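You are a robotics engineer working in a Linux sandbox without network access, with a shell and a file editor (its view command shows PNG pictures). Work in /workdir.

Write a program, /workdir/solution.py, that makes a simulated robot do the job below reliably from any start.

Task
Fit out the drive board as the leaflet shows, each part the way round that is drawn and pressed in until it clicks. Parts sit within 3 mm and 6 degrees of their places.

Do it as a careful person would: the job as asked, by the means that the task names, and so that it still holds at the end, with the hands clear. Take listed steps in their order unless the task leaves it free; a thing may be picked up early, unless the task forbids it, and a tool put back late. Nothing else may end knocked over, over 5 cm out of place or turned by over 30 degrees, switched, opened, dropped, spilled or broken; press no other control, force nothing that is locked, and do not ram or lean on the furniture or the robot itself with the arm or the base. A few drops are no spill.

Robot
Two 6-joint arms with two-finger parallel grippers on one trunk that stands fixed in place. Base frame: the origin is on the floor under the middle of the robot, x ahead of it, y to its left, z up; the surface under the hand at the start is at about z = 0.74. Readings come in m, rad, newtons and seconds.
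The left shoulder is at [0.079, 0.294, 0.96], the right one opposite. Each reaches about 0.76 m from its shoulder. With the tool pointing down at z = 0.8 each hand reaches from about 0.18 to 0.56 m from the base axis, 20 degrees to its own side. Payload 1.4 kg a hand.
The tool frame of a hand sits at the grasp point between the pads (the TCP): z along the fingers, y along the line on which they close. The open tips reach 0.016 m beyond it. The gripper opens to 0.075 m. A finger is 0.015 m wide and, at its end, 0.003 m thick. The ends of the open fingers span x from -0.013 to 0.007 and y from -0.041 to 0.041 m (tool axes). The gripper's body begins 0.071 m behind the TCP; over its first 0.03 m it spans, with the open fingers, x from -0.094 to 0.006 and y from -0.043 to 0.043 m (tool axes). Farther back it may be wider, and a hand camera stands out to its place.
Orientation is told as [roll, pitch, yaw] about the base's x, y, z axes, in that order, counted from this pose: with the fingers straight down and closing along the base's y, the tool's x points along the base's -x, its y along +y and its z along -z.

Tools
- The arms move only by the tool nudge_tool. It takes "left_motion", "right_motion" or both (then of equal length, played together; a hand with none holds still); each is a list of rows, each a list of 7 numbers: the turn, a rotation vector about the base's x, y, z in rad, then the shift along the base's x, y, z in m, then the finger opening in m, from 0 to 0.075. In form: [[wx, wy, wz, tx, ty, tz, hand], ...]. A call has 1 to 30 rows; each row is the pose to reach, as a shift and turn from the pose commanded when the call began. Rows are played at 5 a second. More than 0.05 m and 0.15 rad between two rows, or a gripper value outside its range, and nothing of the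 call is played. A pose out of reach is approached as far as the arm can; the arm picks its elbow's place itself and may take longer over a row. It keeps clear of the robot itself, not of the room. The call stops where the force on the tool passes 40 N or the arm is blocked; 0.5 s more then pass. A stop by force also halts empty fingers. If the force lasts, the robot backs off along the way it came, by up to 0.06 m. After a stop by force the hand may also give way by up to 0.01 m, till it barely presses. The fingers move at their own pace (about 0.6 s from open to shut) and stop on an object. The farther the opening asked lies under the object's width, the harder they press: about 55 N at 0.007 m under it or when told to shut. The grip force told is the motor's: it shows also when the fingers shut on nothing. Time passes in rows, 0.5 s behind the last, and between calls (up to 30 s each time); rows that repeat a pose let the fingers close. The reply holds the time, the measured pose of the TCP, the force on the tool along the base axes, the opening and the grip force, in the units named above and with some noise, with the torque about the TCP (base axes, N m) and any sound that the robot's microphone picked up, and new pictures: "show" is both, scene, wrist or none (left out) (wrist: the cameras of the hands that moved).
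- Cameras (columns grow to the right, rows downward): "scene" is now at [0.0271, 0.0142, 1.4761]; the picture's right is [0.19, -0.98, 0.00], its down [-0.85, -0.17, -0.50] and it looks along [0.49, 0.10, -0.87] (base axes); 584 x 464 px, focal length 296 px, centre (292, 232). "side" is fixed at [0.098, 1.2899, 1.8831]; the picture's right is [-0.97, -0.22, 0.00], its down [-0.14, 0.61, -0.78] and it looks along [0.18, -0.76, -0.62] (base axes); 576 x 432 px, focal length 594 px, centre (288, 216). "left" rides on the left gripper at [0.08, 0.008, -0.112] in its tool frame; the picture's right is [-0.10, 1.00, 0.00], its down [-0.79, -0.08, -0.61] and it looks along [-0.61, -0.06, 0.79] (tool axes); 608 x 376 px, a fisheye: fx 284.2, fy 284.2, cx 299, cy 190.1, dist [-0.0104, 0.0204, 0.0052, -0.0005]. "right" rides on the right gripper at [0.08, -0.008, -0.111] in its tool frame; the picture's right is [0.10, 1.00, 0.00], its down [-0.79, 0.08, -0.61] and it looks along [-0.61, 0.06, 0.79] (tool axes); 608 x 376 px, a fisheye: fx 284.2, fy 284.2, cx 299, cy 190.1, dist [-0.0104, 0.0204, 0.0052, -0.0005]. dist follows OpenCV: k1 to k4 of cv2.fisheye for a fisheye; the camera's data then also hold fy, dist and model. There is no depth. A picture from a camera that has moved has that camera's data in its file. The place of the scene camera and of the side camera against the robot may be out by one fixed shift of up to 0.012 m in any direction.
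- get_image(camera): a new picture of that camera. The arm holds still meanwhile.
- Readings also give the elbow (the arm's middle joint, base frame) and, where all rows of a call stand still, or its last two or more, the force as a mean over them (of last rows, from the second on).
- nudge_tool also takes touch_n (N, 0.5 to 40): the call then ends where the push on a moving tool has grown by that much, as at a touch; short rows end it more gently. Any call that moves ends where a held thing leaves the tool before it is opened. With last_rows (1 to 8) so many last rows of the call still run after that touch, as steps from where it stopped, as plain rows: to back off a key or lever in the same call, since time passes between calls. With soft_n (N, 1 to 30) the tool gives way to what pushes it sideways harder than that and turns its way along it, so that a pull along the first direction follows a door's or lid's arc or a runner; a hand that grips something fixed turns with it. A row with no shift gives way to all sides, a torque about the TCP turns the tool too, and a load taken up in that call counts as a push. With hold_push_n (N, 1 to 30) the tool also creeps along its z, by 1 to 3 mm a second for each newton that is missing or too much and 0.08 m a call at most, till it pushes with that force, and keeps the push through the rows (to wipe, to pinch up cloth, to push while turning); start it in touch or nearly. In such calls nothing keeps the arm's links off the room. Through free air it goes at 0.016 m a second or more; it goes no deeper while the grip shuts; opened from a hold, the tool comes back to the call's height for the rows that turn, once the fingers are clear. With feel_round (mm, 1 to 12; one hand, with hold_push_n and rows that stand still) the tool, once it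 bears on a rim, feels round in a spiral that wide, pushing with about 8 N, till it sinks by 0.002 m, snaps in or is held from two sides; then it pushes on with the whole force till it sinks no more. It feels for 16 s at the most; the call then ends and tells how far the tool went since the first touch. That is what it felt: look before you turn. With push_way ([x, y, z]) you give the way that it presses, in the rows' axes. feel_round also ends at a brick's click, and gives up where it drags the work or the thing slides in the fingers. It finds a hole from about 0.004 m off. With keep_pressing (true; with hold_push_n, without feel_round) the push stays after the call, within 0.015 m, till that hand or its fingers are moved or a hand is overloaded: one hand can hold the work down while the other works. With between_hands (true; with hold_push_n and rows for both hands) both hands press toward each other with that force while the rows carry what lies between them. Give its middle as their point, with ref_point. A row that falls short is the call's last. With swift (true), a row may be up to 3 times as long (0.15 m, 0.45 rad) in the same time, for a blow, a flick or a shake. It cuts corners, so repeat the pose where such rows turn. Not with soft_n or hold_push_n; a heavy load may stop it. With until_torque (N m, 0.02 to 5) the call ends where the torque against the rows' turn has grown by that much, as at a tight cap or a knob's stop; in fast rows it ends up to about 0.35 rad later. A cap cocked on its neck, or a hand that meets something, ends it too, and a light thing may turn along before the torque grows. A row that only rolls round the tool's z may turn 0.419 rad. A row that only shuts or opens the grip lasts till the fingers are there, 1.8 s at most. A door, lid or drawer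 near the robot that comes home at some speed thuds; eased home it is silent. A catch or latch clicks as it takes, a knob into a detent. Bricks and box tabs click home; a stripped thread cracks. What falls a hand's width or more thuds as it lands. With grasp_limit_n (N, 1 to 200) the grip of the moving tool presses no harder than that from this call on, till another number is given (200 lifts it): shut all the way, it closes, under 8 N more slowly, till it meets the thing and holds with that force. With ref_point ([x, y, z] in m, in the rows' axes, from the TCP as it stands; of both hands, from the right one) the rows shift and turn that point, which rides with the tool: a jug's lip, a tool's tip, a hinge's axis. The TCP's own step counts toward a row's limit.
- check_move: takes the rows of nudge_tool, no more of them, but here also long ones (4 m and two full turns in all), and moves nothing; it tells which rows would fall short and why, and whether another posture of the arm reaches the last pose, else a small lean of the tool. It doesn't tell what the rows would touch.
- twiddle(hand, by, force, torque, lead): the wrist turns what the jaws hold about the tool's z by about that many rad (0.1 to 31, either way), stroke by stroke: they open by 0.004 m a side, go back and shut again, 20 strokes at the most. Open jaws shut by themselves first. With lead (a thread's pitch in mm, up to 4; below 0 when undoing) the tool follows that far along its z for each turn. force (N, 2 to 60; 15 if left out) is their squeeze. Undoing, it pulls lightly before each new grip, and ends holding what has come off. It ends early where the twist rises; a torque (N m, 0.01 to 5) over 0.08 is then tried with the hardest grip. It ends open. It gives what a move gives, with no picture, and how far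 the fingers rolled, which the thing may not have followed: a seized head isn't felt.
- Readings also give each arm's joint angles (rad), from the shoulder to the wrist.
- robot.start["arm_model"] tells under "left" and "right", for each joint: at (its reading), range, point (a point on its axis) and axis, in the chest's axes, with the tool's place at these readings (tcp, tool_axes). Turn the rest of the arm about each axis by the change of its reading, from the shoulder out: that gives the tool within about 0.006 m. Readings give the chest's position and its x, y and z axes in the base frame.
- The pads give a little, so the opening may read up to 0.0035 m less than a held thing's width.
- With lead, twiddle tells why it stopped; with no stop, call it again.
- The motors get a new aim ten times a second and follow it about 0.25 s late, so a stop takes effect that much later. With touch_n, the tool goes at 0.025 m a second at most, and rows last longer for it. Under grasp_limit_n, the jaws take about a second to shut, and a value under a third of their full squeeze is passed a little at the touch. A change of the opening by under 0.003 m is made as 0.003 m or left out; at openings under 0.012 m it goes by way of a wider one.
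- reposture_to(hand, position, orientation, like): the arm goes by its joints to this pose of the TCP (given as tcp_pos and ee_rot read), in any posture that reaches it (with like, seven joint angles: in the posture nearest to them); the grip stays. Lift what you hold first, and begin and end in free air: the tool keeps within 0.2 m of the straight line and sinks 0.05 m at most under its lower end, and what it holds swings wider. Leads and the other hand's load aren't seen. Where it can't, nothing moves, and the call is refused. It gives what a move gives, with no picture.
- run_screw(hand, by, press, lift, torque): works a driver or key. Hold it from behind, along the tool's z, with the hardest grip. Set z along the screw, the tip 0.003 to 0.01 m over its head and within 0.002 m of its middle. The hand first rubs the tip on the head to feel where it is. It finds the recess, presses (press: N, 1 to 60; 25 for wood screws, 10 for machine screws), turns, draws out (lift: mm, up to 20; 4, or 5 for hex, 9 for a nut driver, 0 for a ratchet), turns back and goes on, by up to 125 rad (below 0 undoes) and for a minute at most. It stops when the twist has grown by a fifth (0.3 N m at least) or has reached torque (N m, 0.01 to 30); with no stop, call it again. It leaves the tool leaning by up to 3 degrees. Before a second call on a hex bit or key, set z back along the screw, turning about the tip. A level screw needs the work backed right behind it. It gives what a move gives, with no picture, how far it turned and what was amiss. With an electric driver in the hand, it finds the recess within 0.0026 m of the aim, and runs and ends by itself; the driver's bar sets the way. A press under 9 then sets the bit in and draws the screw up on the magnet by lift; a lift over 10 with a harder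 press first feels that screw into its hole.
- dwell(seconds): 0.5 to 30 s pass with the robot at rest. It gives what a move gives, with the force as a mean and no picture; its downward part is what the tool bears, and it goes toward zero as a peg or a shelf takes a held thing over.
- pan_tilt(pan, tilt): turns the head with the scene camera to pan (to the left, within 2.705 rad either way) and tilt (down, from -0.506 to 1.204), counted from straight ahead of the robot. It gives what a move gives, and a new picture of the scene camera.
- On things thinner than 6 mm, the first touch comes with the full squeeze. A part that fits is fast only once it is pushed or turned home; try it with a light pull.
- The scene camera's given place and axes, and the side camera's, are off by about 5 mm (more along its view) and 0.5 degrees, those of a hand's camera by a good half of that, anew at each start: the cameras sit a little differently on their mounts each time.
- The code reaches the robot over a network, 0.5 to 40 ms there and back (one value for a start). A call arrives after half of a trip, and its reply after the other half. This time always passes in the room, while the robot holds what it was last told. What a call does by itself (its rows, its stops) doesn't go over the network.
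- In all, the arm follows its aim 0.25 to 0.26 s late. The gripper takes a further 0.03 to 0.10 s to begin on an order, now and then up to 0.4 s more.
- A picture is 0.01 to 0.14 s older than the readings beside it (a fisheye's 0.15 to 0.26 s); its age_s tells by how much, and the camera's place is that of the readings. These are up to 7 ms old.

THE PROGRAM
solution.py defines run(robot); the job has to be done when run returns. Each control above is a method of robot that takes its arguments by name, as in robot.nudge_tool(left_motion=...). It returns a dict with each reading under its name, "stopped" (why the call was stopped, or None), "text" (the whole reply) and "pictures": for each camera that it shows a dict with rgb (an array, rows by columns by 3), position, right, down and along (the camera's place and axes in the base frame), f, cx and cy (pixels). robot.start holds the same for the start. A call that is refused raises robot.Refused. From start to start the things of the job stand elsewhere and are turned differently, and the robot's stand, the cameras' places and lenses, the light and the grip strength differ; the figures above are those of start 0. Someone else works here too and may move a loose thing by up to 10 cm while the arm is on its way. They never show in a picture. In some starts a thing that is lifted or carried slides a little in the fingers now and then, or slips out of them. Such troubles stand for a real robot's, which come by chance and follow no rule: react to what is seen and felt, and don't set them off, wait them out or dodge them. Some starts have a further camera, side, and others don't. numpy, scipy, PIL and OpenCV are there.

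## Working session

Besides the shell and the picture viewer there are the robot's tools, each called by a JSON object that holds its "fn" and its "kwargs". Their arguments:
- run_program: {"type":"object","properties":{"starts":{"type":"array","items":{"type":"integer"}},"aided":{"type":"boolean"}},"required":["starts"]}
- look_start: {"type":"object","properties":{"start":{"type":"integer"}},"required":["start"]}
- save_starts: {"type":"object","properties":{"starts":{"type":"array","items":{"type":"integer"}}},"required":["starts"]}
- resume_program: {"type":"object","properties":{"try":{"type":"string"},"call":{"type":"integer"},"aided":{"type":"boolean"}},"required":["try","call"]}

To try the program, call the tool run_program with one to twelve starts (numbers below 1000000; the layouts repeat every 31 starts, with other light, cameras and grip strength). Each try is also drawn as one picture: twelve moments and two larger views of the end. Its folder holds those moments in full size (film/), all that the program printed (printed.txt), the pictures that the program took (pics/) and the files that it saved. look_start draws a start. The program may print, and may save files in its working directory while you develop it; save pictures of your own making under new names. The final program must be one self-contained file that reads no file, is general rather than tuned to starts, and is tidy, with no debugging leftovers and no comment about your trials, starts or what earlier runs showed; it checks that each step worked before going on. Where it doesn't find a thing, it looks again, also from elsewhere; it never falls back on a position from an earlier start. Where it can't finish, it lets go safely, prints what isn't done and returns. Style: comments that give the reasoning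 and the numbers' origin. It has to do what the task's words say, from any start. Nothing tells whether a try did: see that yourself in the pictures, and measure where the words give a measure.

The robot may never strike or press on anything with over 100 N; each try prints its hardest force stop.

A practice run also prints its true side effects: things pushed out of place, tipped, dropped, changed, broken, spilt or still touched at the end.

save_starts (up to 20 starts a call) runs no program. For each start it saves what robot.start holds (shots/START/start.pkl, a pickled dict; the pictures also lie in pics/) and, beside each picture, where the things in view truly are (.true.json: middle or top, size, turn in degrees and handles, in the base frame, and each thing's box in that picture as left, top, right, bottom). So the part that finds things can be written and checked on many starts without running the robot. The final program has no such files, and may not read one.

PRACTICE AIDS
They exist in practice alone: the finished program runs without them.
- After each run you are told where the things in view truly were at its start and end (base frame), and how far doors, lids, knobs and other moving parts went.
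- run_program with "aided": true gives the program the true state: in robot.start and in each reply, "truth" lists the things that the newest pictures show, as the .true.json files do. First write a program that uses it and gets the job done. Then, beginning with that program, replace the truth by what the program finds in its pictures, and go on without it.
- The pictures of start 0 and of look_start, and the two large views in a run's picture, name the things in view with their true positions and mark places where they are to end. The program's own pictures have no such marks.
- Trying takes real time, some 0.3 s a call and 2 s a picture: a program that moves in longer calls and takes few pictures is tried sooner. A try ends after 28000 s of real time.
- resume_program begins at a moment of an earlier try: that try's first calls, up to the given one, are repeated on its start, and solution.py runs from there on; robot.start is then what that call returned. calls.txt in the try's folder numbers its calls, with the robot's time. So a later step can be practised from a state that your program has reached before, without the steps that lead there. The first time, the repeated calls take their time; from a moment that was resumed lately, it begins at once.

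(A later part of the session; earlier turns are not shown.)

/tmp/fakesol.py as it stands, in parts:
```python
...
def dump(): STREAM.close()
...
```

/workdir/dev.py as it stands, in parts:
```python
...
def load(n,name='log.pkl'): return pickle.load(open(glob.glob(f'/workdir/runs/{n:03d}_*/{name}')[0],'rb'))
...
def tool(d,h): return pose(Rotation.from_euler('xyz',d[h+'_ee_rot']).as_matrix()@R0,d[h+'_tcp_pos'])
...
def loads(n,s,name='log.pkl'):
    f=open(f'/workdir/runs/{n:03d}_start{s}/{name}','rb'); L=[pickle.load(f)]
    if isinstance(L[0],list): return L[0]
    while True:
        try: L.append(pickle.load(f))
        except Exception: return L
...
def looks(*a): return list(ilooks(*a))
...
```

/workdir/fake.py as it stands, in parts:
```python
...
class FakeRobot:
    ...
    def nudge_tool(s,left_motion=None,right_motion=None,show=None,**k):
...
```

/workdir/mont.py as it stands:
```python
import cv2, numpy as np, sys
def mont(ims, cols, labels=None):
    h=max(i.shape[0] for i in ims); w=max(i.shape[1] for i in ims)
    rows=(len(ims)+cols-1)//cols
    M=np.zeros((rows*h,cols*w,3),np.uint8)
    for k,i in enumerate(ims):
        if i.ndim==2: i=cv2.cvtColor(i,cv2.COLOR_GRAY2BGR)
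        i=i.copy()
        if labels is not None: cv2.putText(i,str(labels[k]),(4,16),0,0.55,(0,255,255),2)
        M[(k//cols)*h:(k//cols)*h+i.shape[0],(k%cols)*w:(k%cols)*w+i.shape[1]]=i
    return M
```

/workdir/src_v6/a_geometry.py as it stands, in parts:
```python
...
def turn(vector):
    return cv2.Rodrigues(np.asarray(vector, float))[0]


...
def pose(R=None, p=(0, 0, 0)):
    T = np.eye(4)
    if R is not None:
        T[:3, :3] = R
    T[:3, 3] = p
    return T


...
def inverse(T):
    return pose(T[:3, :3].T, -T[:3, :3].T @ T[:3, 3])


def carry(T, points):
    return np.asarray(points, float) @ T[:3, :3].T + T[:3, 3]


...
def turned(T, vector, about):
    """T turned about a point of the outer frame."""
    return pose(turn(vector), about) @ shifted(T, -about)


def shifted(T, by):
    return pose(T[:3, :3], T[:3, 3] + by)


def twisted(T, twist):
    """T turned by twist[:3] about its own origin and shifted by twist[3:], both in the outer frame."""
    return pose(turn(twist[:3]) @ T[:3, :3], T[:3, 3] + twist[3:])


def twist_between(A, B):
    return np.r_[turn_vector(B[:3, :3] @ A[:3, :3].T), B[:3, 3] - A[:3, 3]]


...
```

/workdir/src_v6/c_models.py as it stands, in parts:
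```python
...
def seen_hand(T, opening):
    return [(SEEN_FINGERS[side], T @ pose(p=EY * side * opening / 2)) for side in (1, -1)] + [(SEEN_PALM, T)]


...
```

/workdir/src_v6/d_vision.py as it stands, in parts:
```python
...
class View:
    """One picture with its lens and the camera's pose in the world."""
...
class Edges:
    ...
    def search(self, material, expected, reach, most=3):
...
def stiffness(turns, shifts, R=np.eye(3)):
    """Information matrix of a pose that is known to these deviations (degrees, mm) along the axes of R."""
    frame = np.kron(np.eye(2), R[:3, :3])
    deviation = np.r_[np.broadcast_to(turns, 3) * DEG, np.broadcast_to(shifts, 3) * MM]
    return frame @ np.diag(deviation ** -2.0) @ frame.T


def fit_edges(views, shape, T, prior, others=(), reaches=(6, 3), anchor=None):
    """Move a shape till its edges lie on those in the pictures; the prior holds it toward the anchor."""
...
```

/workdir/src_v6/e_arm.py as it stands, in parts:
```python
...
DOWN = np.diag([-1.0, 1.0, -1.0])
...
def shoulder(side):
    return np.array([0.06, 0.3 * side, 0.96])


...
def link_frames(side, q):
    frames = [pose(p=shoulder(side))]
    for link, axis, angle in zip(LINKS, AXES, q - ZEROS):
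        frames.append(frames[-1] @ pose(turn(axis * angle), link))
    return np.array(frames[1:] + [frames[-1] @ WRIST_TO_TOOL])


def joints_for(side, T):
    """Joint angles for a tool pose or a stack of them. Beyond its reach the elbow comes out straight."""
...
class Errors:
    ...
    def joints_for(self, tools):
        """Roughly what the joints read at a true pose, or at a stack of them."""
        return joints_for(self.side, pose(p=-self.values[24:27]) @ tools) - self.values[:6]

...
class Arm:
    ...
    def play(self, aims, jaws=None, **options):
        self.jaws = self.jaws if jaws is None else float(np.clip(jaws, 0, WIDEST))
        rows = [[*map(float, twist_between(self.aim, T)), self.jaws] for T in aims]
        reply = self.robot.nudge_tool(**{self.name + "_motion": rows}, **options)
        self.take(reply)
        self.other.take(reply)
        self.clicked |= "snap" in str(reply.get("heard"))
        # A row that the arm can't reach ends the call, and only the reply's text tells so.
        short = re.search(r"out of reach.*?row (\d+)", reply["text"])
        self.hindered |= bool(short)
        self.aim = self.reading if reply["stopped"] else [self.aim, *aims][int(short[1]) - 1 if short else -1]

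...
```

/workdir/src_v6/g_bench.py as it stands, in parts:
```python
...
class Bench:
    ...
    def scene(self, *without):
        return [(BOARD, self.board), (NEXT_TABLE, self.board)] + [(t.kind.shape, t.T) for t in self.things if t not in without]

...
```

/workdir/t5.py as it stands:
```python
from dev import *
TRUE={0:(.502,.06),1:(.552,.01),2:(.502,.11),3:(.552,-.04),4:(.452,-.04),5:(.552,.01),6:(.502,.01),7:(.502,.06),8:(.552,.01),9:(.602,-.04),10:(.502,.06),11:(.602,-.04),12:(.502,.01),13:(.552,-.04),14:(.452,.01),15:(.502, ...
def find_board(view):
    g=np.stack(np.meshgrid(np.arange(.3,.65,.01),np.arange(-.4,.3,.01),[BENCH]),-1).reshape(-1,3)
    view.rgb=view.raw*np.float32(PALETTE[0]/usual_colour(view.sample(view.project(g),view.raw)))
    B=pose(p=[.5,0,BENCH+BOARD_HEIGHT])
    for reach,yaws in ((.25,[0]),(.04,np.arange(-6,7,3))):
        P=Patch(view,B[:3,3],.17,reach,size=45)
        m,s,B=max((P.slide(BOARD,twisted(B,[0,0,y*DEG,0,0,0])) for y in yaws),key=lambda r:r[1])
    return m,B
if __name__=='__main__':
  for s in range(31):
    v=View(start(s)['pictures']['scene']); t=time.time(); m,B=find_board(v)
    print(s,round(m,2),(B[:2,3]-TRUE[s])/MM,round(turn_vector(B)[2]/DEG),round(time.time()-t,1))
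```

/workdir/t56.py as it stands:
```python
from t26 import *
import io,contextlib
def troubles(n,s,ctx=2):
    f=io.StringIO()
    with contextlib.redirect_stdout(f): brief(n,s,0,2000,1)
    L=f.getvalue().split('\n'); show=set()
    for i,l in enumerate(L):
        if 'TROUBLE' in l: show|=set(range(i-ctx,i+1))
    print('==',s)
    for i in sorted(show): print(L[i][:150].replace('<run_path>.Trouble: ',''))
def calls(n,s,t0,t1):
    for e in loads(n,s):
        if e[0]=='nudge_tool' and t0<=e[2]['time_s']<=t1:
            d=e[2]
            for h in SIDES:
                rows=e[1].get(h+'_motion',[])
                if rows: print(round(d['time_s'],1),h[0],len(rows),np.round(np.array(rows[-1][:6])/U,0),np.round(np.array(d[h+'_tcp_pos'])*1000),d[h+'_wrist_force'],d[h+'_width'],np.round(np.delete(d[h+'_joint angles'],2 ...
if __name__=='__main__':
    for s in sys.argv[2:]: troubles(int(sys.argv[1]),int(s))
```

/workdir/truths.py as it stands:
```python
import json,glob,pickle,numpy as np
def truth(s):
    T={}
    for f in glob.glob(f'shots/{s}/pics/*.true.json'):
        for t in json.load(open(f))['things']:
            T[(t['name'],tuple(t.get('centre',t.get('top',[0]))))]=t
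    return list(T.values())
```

View /workdir/v/a.png

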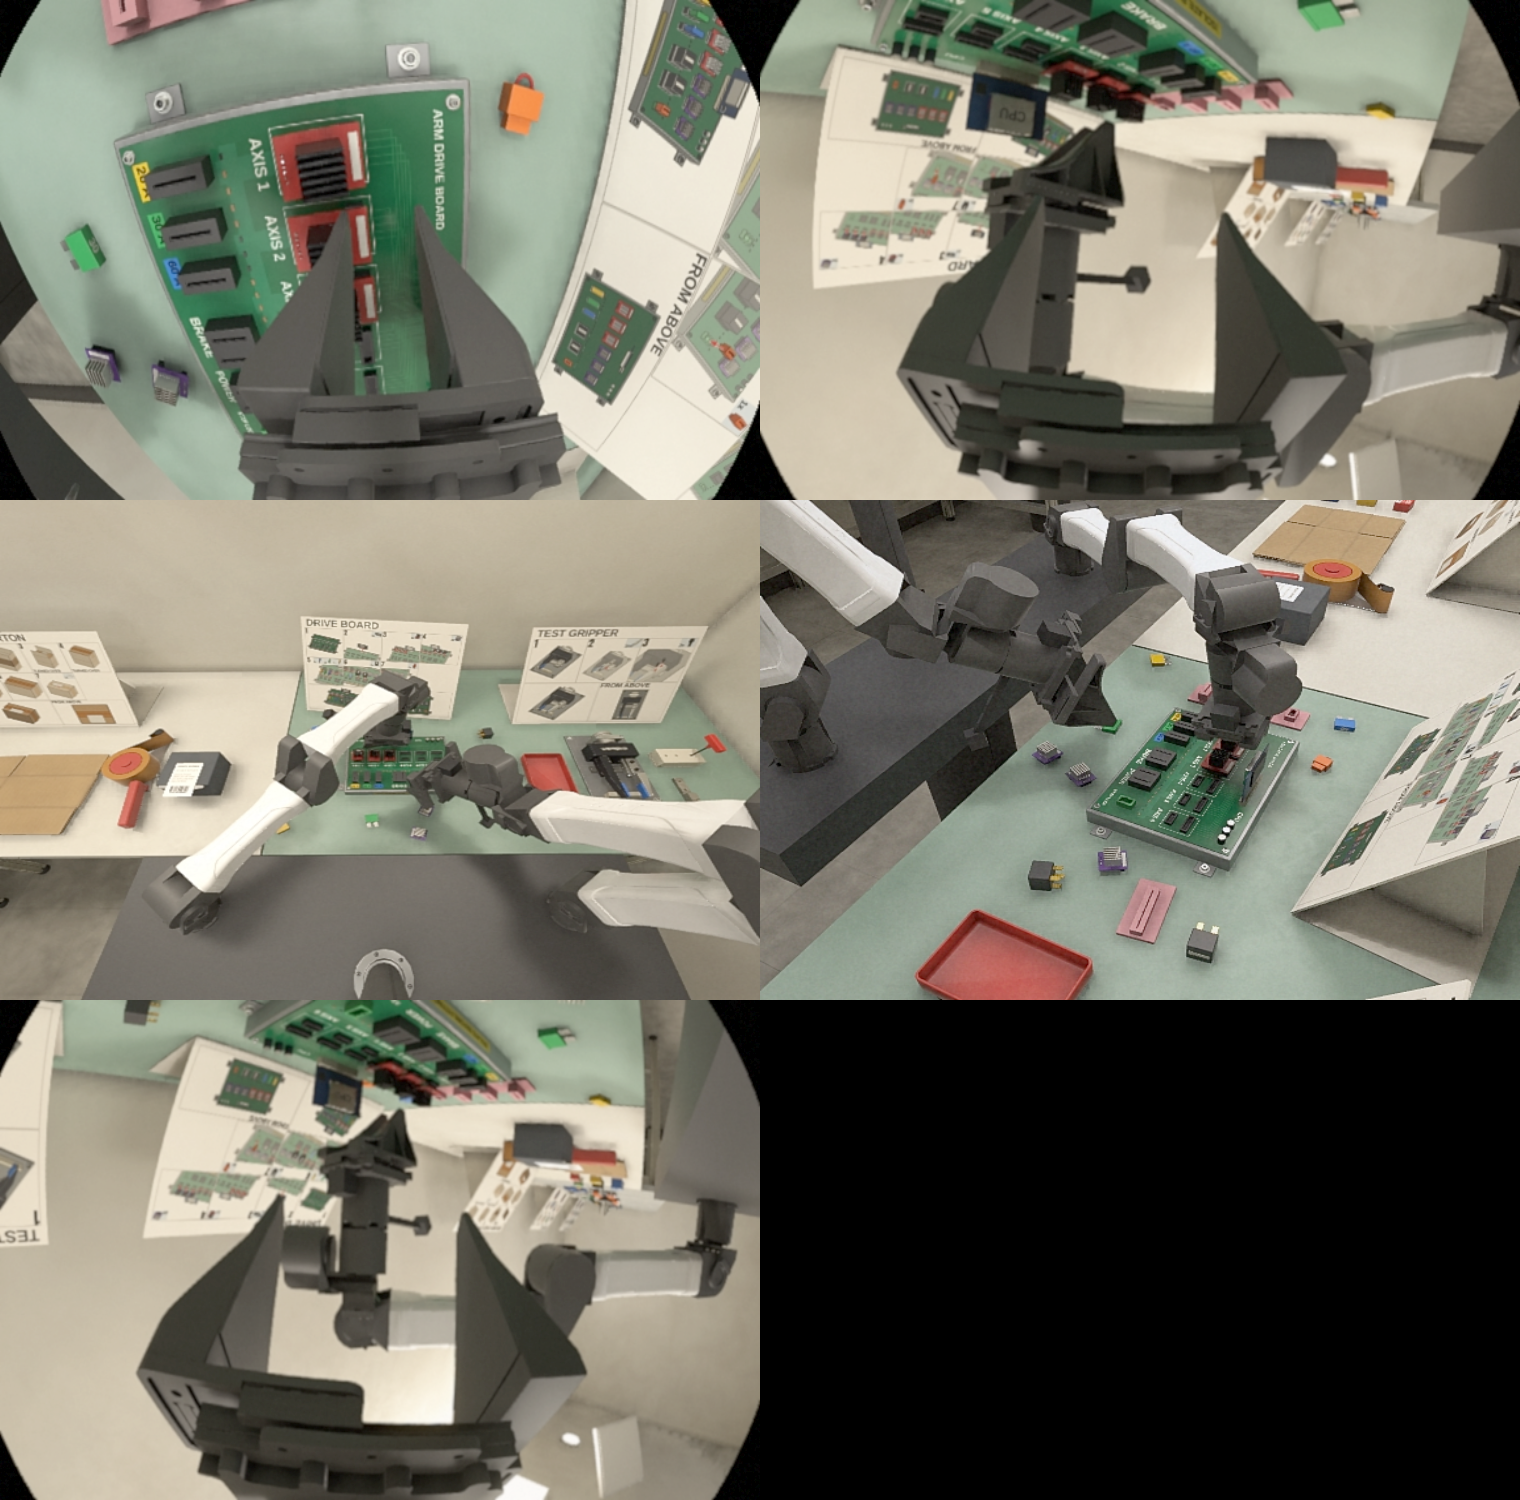

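```bash
cd /workdir && cat src/a_geometry.py src/b_shapes.py src/c_models.py src/d_vision.py src/e_arm.py > solution.py && cat >> solution.py <<'EOF'
np.set_printoptions(precision=2,suppress=True,linewidth=200)
def run(robot):
    robot.nudge_tool(right_motion=[[0,0,0,-.005*k,-.035*k,0.01*k,.075] for k in range(1,10)])
    d=robot.nudge_tool(left_motion=[[0,0,0,0,0,0,.0269]])
    R=Rotation.from_euler("xyz",d["left_ee_rot"]).as_matrix()@DOWN; aim=pose(R,d['left_tcp_pos'])
    q=joints_for(1,aim); print(q)
    d=robot.nudge_tool(left_motion=[[0,0,0,-.005*k,.004*k,0.012*k,.0269] for k in range(1,6)]); aim=shifted(aim,[-.025,.02,.06]); q=joints_for(1,aim)
    for goal in [(-.69,.95,1.0,1.1,.15,-.87),(-.69,.95,.52,1.47,.15,-.87),(-.69,.95,1.0,1.1,.15,-.87),(-.69,1.15,.52,1.2,.15,-.87),(-.69,1.15,.52,1.47,.15,-.87),(-.69,1.15,.52,1.47,.15,0),(-.69,1.15,.52,1.47,0,0),(-.69,1.15,.52,1.2,.15,-.87),(-.2,1.15,.52,1.2,.15,-.87),(-.2,1.15,.52,1.47,.15,-.87),(-.2,1.15,.8,1.2,.15,-.87),(-.2,.9,.9,1.5,.15,-.87)]:
        goal=np.array(goal); way=[link_frames(1,q+(goal-q)*f)[6] for f in np.linspace(0,1,13)[1:]]
        d=robot.nudge_tool(left_motion=[[*map(float,twist_between(aim,T)),.0269] for T in way]); aim=way[-1]; q=goal
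        now=pose(Rotation.from_euler("xyz",d["left_ee_rot"]).as_matrix()@DOWN,d['left_tcp_pos'])
        print(goal,joints_for(1,now),d['left_wrist_force'],d['left_torque'],d['stopped'] and 'STOP','reach' in d['text'])
        if d['stopped']: aim=now; q=joints_for(1,now)
EOF
```

```text
(no output)
```

{"fn": "resume_program", "kwargs": {"try": "runs/018_start66", "call": 153}}

```text
start 66: the program ran to its end; ended at 318 s after 15 calls; force stops 2, the hardest at 40 N; side effects: none; picture: runs/022_start66/film.png
truly, at the start (base frame, m): processor card middle [0.488, -0.266, 0.776], turned -81.0 degrees; motor driver middle [0.258, 0.163, 0.755], turned -57.0 degrees; motor driver middle [0.307, 0.108, 0.755], turned -87.0 degrees; motor driver middle [0.265, -0.204, 0.755], turned 51.0 degrees; motor driver middle [0.306, -0.101, 0.753], turned 63.0 degrees; motor driver middle [0.24, -0.081, 0.753], turned -17.0 degrees; motor driver middle [0.422, -0.221, 0.753], turned -58.0 degrees; blade fuse middle [0.264, 0.23, 0.745], turned 33.0 degrees; blade fuse middle [0.278, 0.024, 0.745], turned -173.0 degrees; blade fuse middle [0.589, 0.188, 0.745], turned 103.0 degrees; plug-in relay middle [0.368, -0.279, 0.754], turned 21.0 degrees; plug-in relay middle [0.565, -0.283, 0.754], turned 98.0 degrees; loop jumper middle [0.588, 0.074, 0.747], turned -104.0 degrees; fuse holder middle [0.445, 0.165, 0.75], turned -90.0 degrees; card stand middle [0.49, -0.266, 0.748], turned -81.0 degrees; scrap tray middle [0.405, -0.41, 0.754], turned -90.0 degrees
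truly, at the end (base frame, m): processor card middle [0.524, -0.04, 0.798], turned -90.0 degrees; motor driver middle [0.47, 0.02, 0.783], turned -90.0 degrees; motor driver middle [0.47, -0.02, 0.783], turned -90.0 degrees; motor driver middle [0.47, 0.06, 0.784], turned -90.0 degrees; motor driver middle [0.306, -0.101, 0.753], turned 63.0 degrees; motor driver middle [0.24, -0.081, 0.753], turned -17.0 degrees; motor driver middle [0.422, -0.221, 0.753], turned -58.0 degrees; blade fuse middle [0.264, 0.23, 0.745], turned 33.0 degrees; blade fuse middle [0.278, 0.024, 0.745], turned -173.0 degrees; blade fuse middle [0.589, 0.188, 0.745], turned 103.0 degrees; plug-in relay middle [0.368, -0.279, 0.754], turned 21.0 degrees; plug-in relay middle [0.565, -0.283, 0.754], turned 98.0 degrees; loop jumper middle [0.588, 0.074, 0.747], turned -104.0 degrees; fuse holder middle [0.445, 0.165, 0.75], turned -90.0 degrees; label feeder middle [0.406, 0.45, 0.777], turned -90.0 degrees; shipping label middle [0.373, 0.45, 0.815], turned -90.0 degrees
[-0.69  1.22  0.67  1.32  0.16 -0.87]
[-0.69  0.95  1.    1.1   0.15 -0.87] [-0.69  0.94  1.01  1.09  0.15 -0.88] [8.3, -7.9, -0.2] [-0.06, 0.05, -0.07] None False
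[-0.69  0.95  0.52  1.47  0.15 -0.87] [-0.69  0.94  0.54  1.32  0.15 -0.88] [-8.2, 7.7, -7.6] [-0.87, -1.01, 0.03] None False
[-0.69  0.95  1.    1.1   0.15 -0.87] [-0.69  0.95  1.    1.1   0.15 -0.88] [4.5, -4.5, 0.5] [0.01, 0.03, 0.0] None False
[-0.69  1.15  0.52  1.2   0.15 -0.87] [-0.69  1.15  0.52  1.19  0.15 -0.88] [-7.1, 7.1, -1.5] [-0.04, -0.05, -0.05] None False
[-0.69  1.15  0.52  1.47  0.15 -0.87] [-0.69  1.14  0.54  1.28  0.15 -0.88] [5.4, -3.4, -3.6] [-0.93, -1.1, -0.04] None False
[-0.69  1.15  0.52  1.47  0.15  0.  ] [-0.69  1.16  0.49  1.26  0.15 -0.01] [3.7, -2.1, -5.3] [-1.19, -1.46, -0.06] None False
[-0.69  1.15  0.52  1.47  0.    0.  ] [-0.69  1.15  0.52  1.26  0.   -0.01] [5.0, -3.3, -6.2] [-1.18, -1.32, -0.04] None False
[-0.69  1.15  0.52  1.2   0.15 -0.87] [-0.69  1.15  0.51  1.2   0.15 -0.87] [-7.2, 5.1, -1.8] [-0.02, 0.05, 0.0] None False
[-0.2   1.15  0.52  1.2   0.15 -0.87] [-0.27  1.16  0.54  1.2   0.15 -0.88] [-10.6, 2.9, -5.8] [0.01, 0.06, 0.03] STOP False
[-0.2   1.15  0.52  1.47  0.15 -0.87] [-0.21  1.15  0.54  1.19  0.15 -0.87] [12.5, -2.4, -0.4] [0.0, -0.05, 0.0] STOP False
[-0.2   1.15  0.8   1.2   0.15 -0.87] [-0.2   1.14  0.82  1.22  0.14 -0.87] [-9.7, 1.4, -0.1] [0.0, -0.02, 0.05] None False
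[-0.2   0.9   0.9   1.5   0.15 -0.87] [-0.2   0.9   0.9   1.38  0.15 -0.87] [4.3, -0.4, -3.2] [-0.29, -1.31, 0.03] None False
```

```bash
cd /workdir && sed -n '/^def ilooks/,$p' dev.py && python3 - <<'EOF'
from t56 import *
np.set_printoptions(precision=2)
L=loads(18,66); last=-99
for e in L:
    if e[0]=='note' and e[1][0]=='look' and e[1][2]=='left':
        d=L[e[1][-1]][2]; T=e[1][3]@inverse(e[1][4]); q=joints_for(1,tool(d,'left')); qt=joints_for(1,T)
        if d['time_s']-last>9 or d['time_s']<30: print(round(d['time_s']),q,qt-q,twist_between(tool(d,'left'),T)/U); last=d['time_s']
print(np.round(e[1][7][:3,3]*1000) if 0 else '')
EOF
```

```text
def ilooks(n,s,t0=0,t1=1e9,want=None):
    L=loads(n,s)
    for i,e in enumerate(L):
        if e[0]=='note' and e[1][0]=='look':
            _,tag,h,T,M,gain,held,B,*more=e[1]; d=L[more[3]][2] if len(more)>3 else next(x for x in L[i::-1] if x[0]!='note')[2]
            if not t0<=d['time_s']<=t1 or (want and not want(i,e[1])): continue
            v=View(d['pictures'][h],T,gain); v.hand=seen_hand(inverse(M),d[h+'_width']); v.tag,v.h,v.held,v.B,v.d,v.M,v.i=tag,h,held,B,d,M,i
            v.t=d['time_s']
            if more:
                v.things=[(KINDS[n],T) for n,T in more[0]]; v.scene=[(BOARD,B)]+[(k.shape,T) for k,T in v.things]; v.other,v.other_held=more[1:3]; v.hand+=[(sh,inverse(v.T)@P) for sh,P in whole_hand(v.other,d[('left' if h=='right' else 'right')+'_width'])]
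            yield v
def looks(*a): return list(ilooks(*a))
def says(n,s,t0=0,t1=1e9,level=2):
    t=0
    for e in loads(n,s):
        if e[0]!='note': t=e[2].get('time_s',t)
        elif e[1][0]=='say' and t0<=t<=t1 and (len(e[1])<3 or e[1][2]<=level): print(e[1][1][:700])
def trace(n,s,word,t0,t1,h,near):
    for e in loads(n,s):
        if e[0]=='nudge_tool' and t0<=e[2]['time_s']<=t1:
            d=e[2]; ts=[t for t in d.get('truth',[]) if word in t['name']]
            t=min(ts,key=lambda t:np.linalg.norm(np.array(t['centre'])[:2]-near)) if ts else None
            print(round(d['time_s'],1),len(e[1].get(h+'_motion',[])),'P' if d['pictures'] else ' ',np.round(np.array(d[h+'_tcp_pos'])*1000,1),np.round(np.array(d[h+'_ee_rot'])/DEG,1),d[h+'_wrist_force'],d[h+'_width'],t and (t['centre'],t['yaw'],t['tilt']),d.get('heard') or '')
def true_of(v,kind,T,s):
    """True middle (in the program's frame) and tilt of the thing nearest to pose T."""
    from t5 import TRUE
    Bt=pose(p=(*TRUE[s%31],.768)); F=v.B@inverse(Bt); c=carry(T,kind.middle)
    ts=[t for t in v.d.get('truth',[]) if t['name'].split()[-1]==kind.name.split()[-1]]
    if not ts: return None
    t=min(ts,key=lambda t:np.linalg.norm(carry(F,t['centre'])-c))
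    return carry(F,t['centre']),t['tilt'],t['yaw']
10 [-0.52 -0.05  2.18  1.01 -0.01  1.04] [ 0.01  0.06 -0.04  0.08  0.02 -0.01] [ 3.71  4.56 -0.01 -6.88  9.11 -1.27]
13 [-0.37  0.77  0.96  1.22  0.02  0.11] [-0.01  0.07 -0.1   0.14  0.02  0.  ] [  3.13   5.46   0.11 -13.59   5.63  -3.62]
16 [-0.9   0.5   1.5   1.15 -0.    0.9 ] [ 0.02  0.05 -0.06  0.11  0.02 -0.01] [ 5.62  2.82  0.03 -0.85 16.75 -2.32]
20 [-0.6   0.64  1.42  0.94 -0.12 -0.7 ] [ 0.    0.06 -0.07  0.13  0.02 -0.  ] [ 4.44  4.51  0.2  -8.41 12.21 -3.77]
93 [-0.94  0.2   2.23 -0.14  0.49  0.47] [ 0.02  0.05 -0.03  0.08 -0.   -0.02] [  5.61   3.28   0.45   0.75  14.59 -21.  ]
111 [-0.94  0.2   2.23 -0.15  0.49  0.47] [ 0.02  0.05 -0.03  0.08 -0.   -0.02] [  5.6    3.28   0.44   0.63  14.43 -20.98]
160 [-0.14  0.52  1.52  0.88 -0.71 -1.39] [-0.01  0.06 -0.07  0.12  0.02  0.01] [  1.86   6.32   0.24 -11.3    1.19  -9.94]
175 [-0.14  0.52  1.52  0.88 -0.71 -1.39] [-0.01  0.06 -0.07  0.12  0.02  0.01] [  1.87   6.37   0.21 -11.39   1.22  -9.93]
207 [-1.13  0.07  2.13  0.5   0.61  1.03] [ 0.02  0.04 -0.02  0.07  0.01 -0.03] [  6.25   1.86   0.22   2.66  18.77 -12.83]
219 [-1.13  0.07  2.13  0.5   0.61  1.03] [ 0.02  0.04 -0.02  0.07  0.01 -0.03] [  6.28   1.8    0.29   2.52  18.59 -12.88]
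238 [-1.09  1.03  0.96  0.95 -0.21  1.97] [ 0.02  0.08 -0.13  0.17  0.02 -0.02] [  6.46   2.04   0.06   2.98  17.97 -12.05]
256 [-0.69  1.11  0.75  1.3   0.16 -0.87] [ 0.01  0.09 -0.16  0.17  0.02 -0.01] [ 4.79  4.12 -0.15 -7.4  13.66 -0.3 ]
268 [-0.69  1.19  0.68  1.31  0.16 -0.87] [ 0.01  0.08 -0.13  0.16  0.02 -0.  ] [ 4.88  3.85 -0.07 -8.82 15.78  0.24]
334 [-1.22  0.35  1.78  0.63  0.64  1.14] [ 0.02  0.03 -0.02  0.08  0.01 -0.03] [  6.4    1.35   0.04   4.72  19.75 -12.43]
343 [-1.22  0.35  1.78  0.63  0.64  1.13] [ 0.02  0.04 -0.02  0.08  0.01 -0.03] [  6.48   1.26   0.09   4.77  19.96 -12.76]
387 [-1.02  1.05  0.98  1.22 -0.21  0.71] [ 0.02  0.06 -0.1   0.15  0.02 -0.02] [ 5.88  2.28 -0.38  1.38 18.41  0.67]
397 [-1.22  1.08  1.02  1.23  0.09 -0.34] [ 0.03  0.06 -0.09  0.14  0.02 -0.02] [ 6.42  1.32  0.17  8.7  20.34  3.44]
```

```bash
cd /workdir && cat runs/021_start66/pics/184_left.json | head -c 600; python3 - <<'EOF'
from t56 import *
import json
np.set_printoptions(precision=2)
v=looks(18,66,272,274)[-1]; print(v.h,v.t)
E=np.linalg.inv(v.T)
j=json.load(open('runs/021_start66/pics/184_left.json')); rgb=cv2.imread('runs/021_start66/pics/184_left.png')[...,::-1]
p=dict(v.d['pictures']['left']); p.update({k:j[k] for k in ('position','right','down','along')}); p['rgb']=rgb
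w=View(p,None,v.gain); told0=View(v.d['pictures']['left']).told
T0=v.T@inverse(told0)@w.told
print('read move',twist_between(told0@inverse(v.M),w.told@inverse(v.M))/U)
best=[]
for a in (0,.05,.1,.15,.2,.25):
    ax=np.array([.637,.771,0]); wr=link_frames(1,joints_for(1,T0@inverse(v.M)))[3][:3,3]
    w.T=turned(T0,ax*a,wr); w.hand=seen_hand(inverse(v.M),.027)
    f=fit_edges([w],BOARD,v.B,stiffness(1,6),v.scene[1:],(20,10,5,2)); T=v.B@inverse(f.T)@w.T@inverse(v.M)
    print(a,round(f.share,2),'true move',twist_between(v.T@inverse(v.M),T)/U,joints_for(1,T))
print(joints_for(1,v.T@inverse(v.M)))
from t5 import TRUE
print(v.B[:3,3],TRUE[66%31])
EOF
```

```text
{"position": [0.4856, 0.0881, 0.9465], "right": [0.9753, -0.0788, 0.2067], "down": [-0.1852, -0.8017, 0.5684], "along": [0.1209, -0.5926, -0.7963], "f": 284.2, "cx": 299.0, "cy": 190.1, "fy": 284.2, "dist": [-0.0104, 0.0204, 0.0052, -0.0005], "model": "fisheye", "age_s": 0.233}left 273.2
read move [ -7.19  -8.07   0.59  33.81 -28.55  24.1 ]
0 0.11 true move [ -5.26  -7.65   1.3   32.33 -28.57  31.16] [-0.69  1.35  0.24  1.53  0.19 -0.86]
0.05 0.42 true move [ -5.68  -6.44   0.73  22.83 -19.04  13.29] [-0.68  1.23  0.55  1.36  0.17 -0.87]
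0.1 0.45 true move [ -5.6   -6.35   0.7   22.95 -19.14  13.2 ] [-0.68  1.24  0.54  1.37  0.17 -0.88]
0.15 0.07 true move [-0.96 -1.24  0.07 18.16 -7.71 35.94] [-0.68  1.35  0.24  1.66  0.18 -0.89]
0.2 0.06 true move [  0.21   0.68   3.7  -10.55   1.19  25.09] [-0.69  1.26  0.46  1.58  0.16 -0.82]
0.25 0.08 true move [  0.85   3.13  -1.61 -11.34   9.66  32.68] [-0.68  1.21  0.54  1.58  0.16 -0.92]
[-0.69  1.27  0.54  1.47  0.18 -0.89]
[ 0.44 -0.04  0.77] (0.452, -0.04)
```

```bash
cd /workdir && cat > t66.py <<'EOF'
from t56 import *
from t5 import TRUE
out=[]
for f in sorted(glob.glob('runs/01[5-8]_start*/log.pkl')):
    n,s=map(int,re.findall(r'\d+',f)[:2]); L=loads(n,s)
    for i,e in enumerate(L):
        if e[0]=='note' and e[1][0]=='look' and len(e[1])>11:
            h=e[1][2]; d=L[e[1][-1]][2]; T=e[1][3]@inverse(e[1][4]); B=e[1][7]
            placed=e[1][1]=='survey' or 'None' not in L[i+1][1][1]
            if placed: out.append(dict(n=n,s=s,h=h,t=d['time_s'],read=tool(d,h),T=T,B=B,Bt=pose(p=(*TRUE[s%31],.768)),survey=e[1][1]=='survey'))
pickle.dump(out,open('v/sights.pkl','wb'))
EOF
python3 t66.py; cat > t67.py <<'EOF'
from dev import *
np.set_printoptions(precision=1)
S=pickle.load(open('v/sights.pkl','rb')); W=inverse(WRIST_TO_TOOL)
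for key,g in itertools.groupby(sorted(S,key=lambda x:(x['n'],x['s'],x['h'])),lambda x:(x['n'],x['s'],x['h'])):
    g=list(g); side=SIDES[key[2]]; rows=[]
    for x in g:
        Tt=x['Bt']@inverse(x['B'])@x['T']; q=joints_for(side,x['read']); Rz=turn(EZ*q[0])
        tw=twist_between(x['read'],Tt); lean=np.pi-q[1:4].sum()
        def dist(T):
            w=T@W; r=np.hypot(*(w[:2,3]-shoulder(side)[:2])); qq=joints_for(side,T); p=qq[1:4].sum()-np.pi
            return np.hypot(r-.02+.074*np.sin(p),w[2,3]-.96+.074*np.cos(p))
        rows.append([q[2],lean,*(tw[:3]@Rz/DEG),*(tw[3:]@Rz/MM),(dist(Tt)-dist(x['read']))/MM,(dist(x['T'])-dist(x['read']))/MM,(dist(pose(x['T'][:3,:3],x['read'][:3,3]))-dist(x['read']))/MM])
    r=np.array(rows); m=(r[:,0]<1.1)&(r[:,1]<.45)
    if m.sum()>2: print(key,'frame',(g[0]['B']-g[0]['Bt'])[:2,3]/MM,f"{np.arctan2(g[0]['B'][1,0],g[0]['B'][0,0])/DEG:.1f}",'rot',np.median(r[m,2:5],0),'tcp',np.median(r[m,5:8],0),'dist true/mine/readpos',np.median(r[m,8:],0),'| folded tcp',np.median(r[r[:,0]>1.4,5:8],0))
EOF
python3 t67.py
```

```text
(17, 7, 'left') frame [ 4.1 -3.7] 0.0 rot [-0.6  3.7 -2.3] tcp [-6.4  9.  -3.7] dist true/mine/readpos [ 8.3 13.4 15.6] | folded tcp [-4.3  7.1 -3.3]
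(17, 7, 'right') frame [ 4.1 -3.7] 0.0 rot [-0.5 -1.1 -0. ] tcp [-1.   1.7  0.4] dist true/mine/readpos [-5.5 -4.4 -4.5] | folded tcp [-2.1  0.6  1.9]
(17, 10, 'left') frame [-2.   1.2] 0.0 rot [ 1.1 -3.5  1.3] tcp [ 0.1 -4.1  2.9] dist true/mine/readpos [-14.7 -16.9 -14.9] | folded tcp [-2.7 -2.5  4.6]
(17, 10, 'right') frame [-2.   1.2] 0.0 rot [ 0.1 -0.7 -0.6] tcp [-1.3  1.6 -1. ] dist true/mine/readpos [-4.3 -5.4 -3.1] | folded tcp [-2.2 -0.4  0.4]
(17, 18, 'left') frame [-10.8  -4.1] 0.0 rot [ 0.1 -1.7 -0.8] tcp [ 0.6 -3.7 -0.3] dist true/mine/readpos [ -7.2 -13.8  -7.2] | folded tcp [-0.8 -2.3  2.4]
(17, 18, 'right') frame [-10.8  -4.1] 0.0 rot [ 1.9  0.4 -1.9] tcp [-0.5 -3.7  0.8] dist true/mine/readpos [ -1.3 -12.1  -1.1] | folded tcp [-3.3 -2.  -0.3]
(17, 29, 'left') frame [ 6.4 10.3] 0.0 rot [-0.1  3.2 -0.3] tcp [-7.  11.4 -5.1] dist true/mine/readpos [ 5.8  4.7 13.6] | folded tcp [-5.7 10.3 -4.4]
(17, 29, 'right') frame [ 6.4 10.3] 0.0 rot [-1.  -2.6 -3.5] tcp [-0.   3.1  0.2] dist true/mine/readpos [-10.5   0.3 -11.3] | folded tcp [-2.1  3.1  1.5]
(17, 34, 'left') frame [-1.4  8.2] 0.0 rot [ 2.1  1.  -3.9] tcp [-2.5 -2.4 -1.3] dist true/mine/readpos [-0.4 -5.4  2.6] | folded tcp [ 1.  -1.7 -0.2]
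(17, 34, 'right') frame [-1.4  8.2] 0.0 rot [0.1 4.3 0.7] tcp [-6.4 -6.  -6.6] dist true/mine/readpos [10.1 12.9 18.3] | folded tcp [ -1.2 -10.   -7.5]
(17, 40, 'left') frame [16.1  7.2] 0.0 rot [-3.1 -1.1  2.2] tcp [-2.6  1.9 -1.1] dist true/mine/readpos [-6.1  4.3 -3.4] | folded tcp [-4.3  1.2  2.7]
(17, 40, 'right') frame [16.1  7.2] 0.0 rot [ 3.4  6.3 -2.7] tcp [ -5.3 -11.7  -4.1] dist true/mine/readpos [10.3 26.2 14.7] | folded tcp [ 1.5 -9.1 -5.8]
(17, 44, 'left') frame [-1.3 -2.3] 0.0 rot [2.5 3.4 0.7] tcp [-2.4  2.2 -8.1] dist true/mine/readpos [ 8.5  8.4 11.4] | folded tcp [ 0.1  7.5 -9.7]
(17, 44, 'right') frame [-1.3 -2.3] 0.0 rot [0.9 0.4 1.7] tcp [-3.4 -2.8 -1.3] dist true/mine/readpos [-2.6 -4.7  1.5] | folded tcp [-2.2 -2.5  2.9]
(17, 47, 'left') frame [-8.2  2.9] 3.0 rot [ 0.6 -0.3 -2.5] tcp [-1.3 -0.3  1.1] dist true/mine/readpos [ -2.1 -12.9  -1.4] | folded tcp [-0.4  0.6  1.5]
(17, 47, 'right') frame [-8.2  2.9] 3.0 rot [ 1.5  3.  -2.2] tcp [-5.7 -7.3 -5.1] dist true/mine/readpos [ 6.   3.6 11.9] | folded tcp [-1.8 -8.1 -2.6]
(17, 51, 'left') frame [-10.8  -0.1] 0.0 rot [0.1 4.5 0.3] tcp [-8.1 11.  -5.9] dist true/mine/readpos [10.9  2.5 19.3] | folded tcp [-1.4  7.9 -4.9]
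(17, 51, 'right') frame [-10.8  -0.1] 0.0 rot [0.7 1.3 1.6] tcp [-4.5 -2.9 -2.4] dist true/mine/readpos [ 0.7 -6.6  5.7] | folded tcp [ 0.6 -2.  -0.2]
(17, 53, 'left') frame [ 4.9 11.1] 0.0 rot [-0.6  0.4 -3. ] tcp [-2.   0.9 -1. ] dist true/mine/readpos [-1.6 -2.1  0.7] | folded tcp [-0.   0.6 -0.1]
(17, 53, 'right') frame [ 4.9 11.1] 0.0 rot [-0.3  0.1 -1.9] tcp [-2.5 -1.1 -0.8] dist true/mine/readpos [-2.1  6.1  0.3] | folded tcp [-3.5 -2.   0.5]
(17, 56, 'left') frame [18.1 18.8] 0.0 rot [ 0.4 -1.9  0.4] tcp [-1.4 -3.6  1.2] dist true/mine/readpos [-9.  -2.5 -7.9] | folded tcp [-0.9 -4.4  3. ]
(17, 56, 'right') frame [18.1 18.8] 0.0 rot [-2.1  4.9  2.3] tcp [-6.1 -2.8 -8.2] dist true/mine/readpos [14.9 37.1 22.6] | folded tcp [-0.8 -4.4 -6.6]
(17, 58, 'left') frame [-1.9  3.1] 0.0 rot [ 1.3  0.6 -2.9] tcp [-2.7  1.8 -1.5] dist true/mine/readpos [-0.4 -3.5  2.5] | folded tcp [-0.8  3.4 -2.3]
(17, 58, 'right') frame [-1.9  3.1] 0.0 rot [-1.4 -1.4 -0. ] tcp [-0.7  1.5  1.9] dist true/mine/readpos [-6.3 -6.6 -5.7] | folded tcp [0.  0.6 2.2]
(18, 62, 'left') frame [-8.  -4.1] 0.0 rot [ 0.1  0.2 -2. ] tcp [-0.9  2.1 -1.1] dist true/mine/readpos [ 0.7 -4.3  1.8] | folded tcp [0.1 0.9 0.3]
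(18, 62, 'right') frame [-8.  -4.1] 0.0 rot [0.2 6.5 1.9] tcp [-13.2 -16.1 -13.8] dist true/mine/readpos [ 8.4  0.5 25.2] | folded tcp [ -6.3 -13.4  -7.3]
(18, 63, 'left') frame [-1.6 -4.9] 0.0 rot [ 0.4  1.4 -3. ] tcp [-2.3  4.2 -1.4] dist true/mine/readpos [2.5 3.2 5. ] | folded tcp [-0.3  3.8  0.4]
(18, 63, 'right') frame [-1.6 -4.9] 0.0 rot [-0.1  4.1  1.2] tcp [-5.8 -7.9 -5.3] dist true/mine/readpos [10.1  6.2 17.1] | folded tcp [-1.6 -8.8 -8.3]
(18, 64, 'left') frame [-8.1 -3.3] 0.0 rot [-0.4  1.7 -1. ] tcp [-2.1  4.5 -0.6] dist true/mine/readpos [ 5.6 -0.8  7.6] | folded tcp [-1.  3. -0.]
(18, 64, 'right') frame [-8.1 -3.3] 0.0 rot [-0.3  2.1  2.9] tcp [-5.3 -4.  -3.5] dist true/mine/readpos [ 1.4 -6.8  7.3] | folded tcp [-1.  -4.  -1.6]
(18, 65, 'left') frame [5.2 3. ] 0.0 rot [ 1.9  0.7 -3.9] tcp [-2.8 -2.6 -0.4] dist true/mine/readpos [-1.   1.4  1.6] | folded tcp [ 0.2 -0.8  0.1]
(18, 65, 'right') frame [5.2 3. ] 0.0 rot [0.  4.2 0.6] tcp [-5.2 -5.3 -5.7] dist true/mine/readpos [11.  16.8 17.7] | folded tcp [ 0.2 -3.3 -4.7]
(18, 66, 'left') frame [-10.8  -4.1] 0.0 rot [ 1.2  6.2 -0.1] tcp [-11.1  16.6   0.4] dist true/mine/readpos [11.5  8.1 23.1] | folded tcp [ -8.3  20.4 -12.7]
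(18, 66, 'right') frame [-10.8  -4.1] 0.0 rot [ 0.3  0.6 -4.1] tcp [-5.  -5.1  0. ] dist true/mine/readpos [ -2.6 -13.7   2.2] | folded tcp [-4.8 -1.9  0.5]
(18, 67, 'left') frame [-14.5 -10.1] 0.0 rot [2.8 0.3 0. ] tcp [-0.3 -0.3  0.3] dist true/mine/readpos [ 1.2 -7.8  1.5] | folded tcp [-0.4  1.1 -1.6]
(18, 67, 'right') frame [-14.5 -10.1] 0.0 rot [-1.2 -1.  -1.1] tcp [-2.8  0.8  0.5] dist true/mine/readpos [ -8.8 -24.   -6. ] | folded tcp [-2.2  1.7  1.9]
(18, 68, 'left') frame [-2.   0.2] 0.0 rot [ 1.1 -1.1  0.5] tcp [ 0.7 -2.6 -0.4] dist true/mine/readpos [-3.9 -5.6 -4.5] | folded tcp [ 0.9 -0.9  1. ]
(18, 68, 'right') frame [-2.   0.2] 0.0 rot [-0.6  0.2 -2.7] tcp [-1.5 -0.3 -1.1] dist true/mine/readpos [-0.5 -2.2  1.2] | folded tcp [-2.4 -3.4 -1.4]
(18, 71, 'left') frame [16.1  1.6] 0.0 rot [-2.6 -0.1  2.6] tcp [-3.8  4.   3.4] dist true/mine/readpos [-3.7 10.5 -0.2] | folded tcp [-2.7 -0.7  1.3]
(18, 71, 'right') frame [16.1  1.6] 0.0 rot [ 3.3  5.2 -2.9] tcp [-5.4 -8.6 -4.4] dist true/mine/readpos [10.  25.3 14.7] | folded tcp [-1.9 -9.4 -6.3]
(18, 73, 'left') frame [-4.8  1.8] 0.0 rot [ 0.5  0.8 -1.3] tcp [-1.6 -0.6 -2.5] dist true/mine/readpos [ 2.9 -2.   5.1] | folded tcp [-1.1  3.7 -0.2]
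(18, 77, 'left') frame [-2.   1.2] 0.0 rot [ 1.5 -0.3 -0.7] tcp [-0.9 -0.3  0.2] dist true/mine/readpos [-1.5 -3.7 -0.9] | folded tcp [-0.   0.9  0.2]
(18, 77, 'right') frame [-2.   1.2] 0.0 rot [ 0.8 -2.7 -2. ] tcp [-0.7  5.3  1.6] dist true/mine/readpos [-10.6 -11.4 -10.5] | folded tcp [-3.1  4.   4.3]
(18, 87, 'left') frame [ 4.9 -7.6] -3.0 rot [ 0.4 -1.6  0.2] tcp [-1.3 -4.   0.7] dist true/mine/readpos [-8.   2.1 -7.1] | folded tcp [-1.2 -4.   2.5]
(18, 87, 'right') frame [ 4.9 -7.6] -3.0 rot [-2.4  4.8  2. ] tcp [-6.3 -3.1 -7.7] dist true/mine/readpos [15.3 10.8 19.8] | folded tcp [ 2.4 -3.  -6.4]
(18, 89, 'left') frame [-8.1  3.3] 0.0 rot [ 1.2  1.2 -2.7] tcp [-2.7  1.6 -2. ] dist true/mine/readpos [ 1.5 -6.8  4.7] | folded tcp [-0.1  2.5 -2. ]
(18, 89, 'right') frame [-8.1  3.3] 0.0 rot [-1.2 -1.2 -0.2] tcp [-0.8  1.3  1.3] dist true/mine/readpos [ -5.1 -11.6  -4.7] | folded tcp [0.4 1.  1.4]
```

```bash
cd /workdir && cat > t68.py <<'EOF'
from t56 import *
np.set_printoptions(precision=0)
def segs(side,T):
    F=link_frames(side,joints_for(side,T)); P=[F[1,:3,3],F[2,:3,3],F[3,:3,3],F[4,:3,3],carry(T,(-.044,0,-.07)),T[:3,3]]
    names=['upper','fore','wrist','hand','fingers']; out={n:np.linspace(a,b,12) for n,a,b in zip(names,P,P[1:])}
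    out['cam']=np.linspace(carry(T,(-.044,0,-.124)),carry(T,(.08,0,-.112)),12); out['motor']=np.linspace(F[4,:3,3],carry(F[4],(.07,0,0)),5); return out
def near(TL,TR):
    a,b=segs(1,TL),segs(-1,TR); r=sorted((cdist(a[i],b[j]).min(),i,j) for i in a for j in b); return ' '.join(f'{i}-{j} {d*1000:.0f}' for d,i,j in r[:4])
if __name__=='__main__':
  for f in sorted(glob.glob('runs/01[0-8]_start*/log.pkl')):
    n,s=map(int,re.findall(r'\d+',f)[:2]); last=-99; prev=None
    for e in loads(n,s):
        if e[0]=='nudge_tool':
            d=e[2]
            if 'meet the other' in d['text'] and d['time_s']>last+12:
                last=d['time_s']; h='left' if 'left_motion' in e[1] else 'right'; k=int(re.search(r"out of reach.*?row (\d+)", d["text"])[1])
                T={a:tool(prev,a) for a in SIDES}; T[h]=twisted(T[h],np.array(e[1][h+'_motion'][k-1][:6]))
                print(n,s,round(last),h,k,'now',near(tool(d,'left'),tool(d,'right')),'| row',near(T['left'],T['right']), d['text'][d['text'].index('short by'):][:22])
            prev=d
EOF
python3 t68.py
```

```text
13 17 587 left 1 now fingers-fingers 19 hand-cam 56 cam-cam 57 motor-cam 64 | row fingers-fingers 15 hand-cam 59 motor-cam 59 cam-cam 59 short by 0.003 m and 0
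13 20 599 right 1 now fingers-fingers 9 cam-cam 57 cam-motor 59 cam-hand 60 | row fingers-fingers 6 cam-motor 54 cam-cam 58 cam-hand 60 short by 0.004 m and 0
13 20 653 right 3 now fingers-fingers 10 cam-hand 51 cam-cam 53 cam-motor 57 | row fingers-fingers 6 cam-hand 51 cam-cam 52 cam-motor 52 short by 0.006 m and 0
13 20 710 right 3 now fingers-fingers 10 cam-hand 50 cam-cam 52 cam-motor 56 | row fingers-fingers 6 cam-hand 51 cam-cam 52 cam-motor 52 short by 0.003 m and 0
13 20 771 right 3 now fingers-fingers 11 cam-hand 50 cam-cam 52 cam-motor 57 | row fingers-fingers 6 cam-hand 51 cam-cam 52 cam-motor 53 short by 0.005 m and 0
13 20 806 right 1 now fingers-fingers 7 cam-cam 56 cam-motor 56 cam-hand 59 | row fingers-fingers 3 cam-motor 52 cam-cam 55 cam-hand 56 short by 0.004 m and 0
13 20 833 right 3 now fingers-fingers 9 cam-hand 52 cam-cam 53 cam-motor 56 | row fingers-fingers 6 cam-hand 50 cam-cam 51 cam-motor 52 short by 0.003 m and 0
13 4 655 right 3 now fingers-fingers 14 cam-cam 50 cam-hand 58 cam-motor 62 | row fingers-fingers 9 cam-cam 51 cam-motor 54 cam-hand 58 short by 0.008 m and 0
13 9 1987 left 1 now fingers-fingers 97 hand-fingers 102 motor-fingers 102 motor-hand 102 | row motor-fingers 97 motor-hand 97 fingers-fingers 97 hand-fingers 100 short by 0.006 m and 0
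13 9 2019 left 1 now fingers-fingers 98 hand-fingers 103 motor-fingers 103 motor-hand 103 | row fingers-fingers 98 motor-fingers 98 motor-hand 98 hand-fingers 101 short by 0.005 m and 0
13 9 2054 left 1 now fingers-fingers 97 hand-fingers 102 motor-fingers 102 motor-hand 102 | row fingers-fingers 97 motor-fingers 98 motor-hand 98 hand-fingers 100 short by 0.008 m and 0
18 66 355 left 3 now motor-fore 108 motor-upper 108 fingers-fore 151 hand-fore 151 | row motor-fore 118 motor-upper 118 fingers-fore 141 hand-fore 141 short by 0.036 m and 0
18 66 368 left 1 now motor-fore 109 motor-upper 109 fingers-fore 151 hand-fore 151 | row motor-fore 118 motor-upper 118 fingers-fore 141 hand-fore 141 short by 0.035 m and 0
18 66 430 left 9 now motor-upper 74 motor-fore 99 wrist-upper 142 hand-upper 142 | row motor-upper 62 motor-fore 103 hand-upper 130 wrist-upper 130 short by 0.029 m and 0
18 66 442 right 1 now motor-upper 74 motor-fore 99 wrist-upper 142 hand-upper 142 | row motor-upper 72 motor-fore 98 wrist-upper 141 hand-upper 141 short by 0.007 m and 0
18 66 456 left 1 now motor-upper 73 motor-fore 98 wrist-upper 141 hand-upper 141 | row motor-upper 66 motor-fore 88 hand-upper 135 wrist-upper 135 short by 0.014 m and 0
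```

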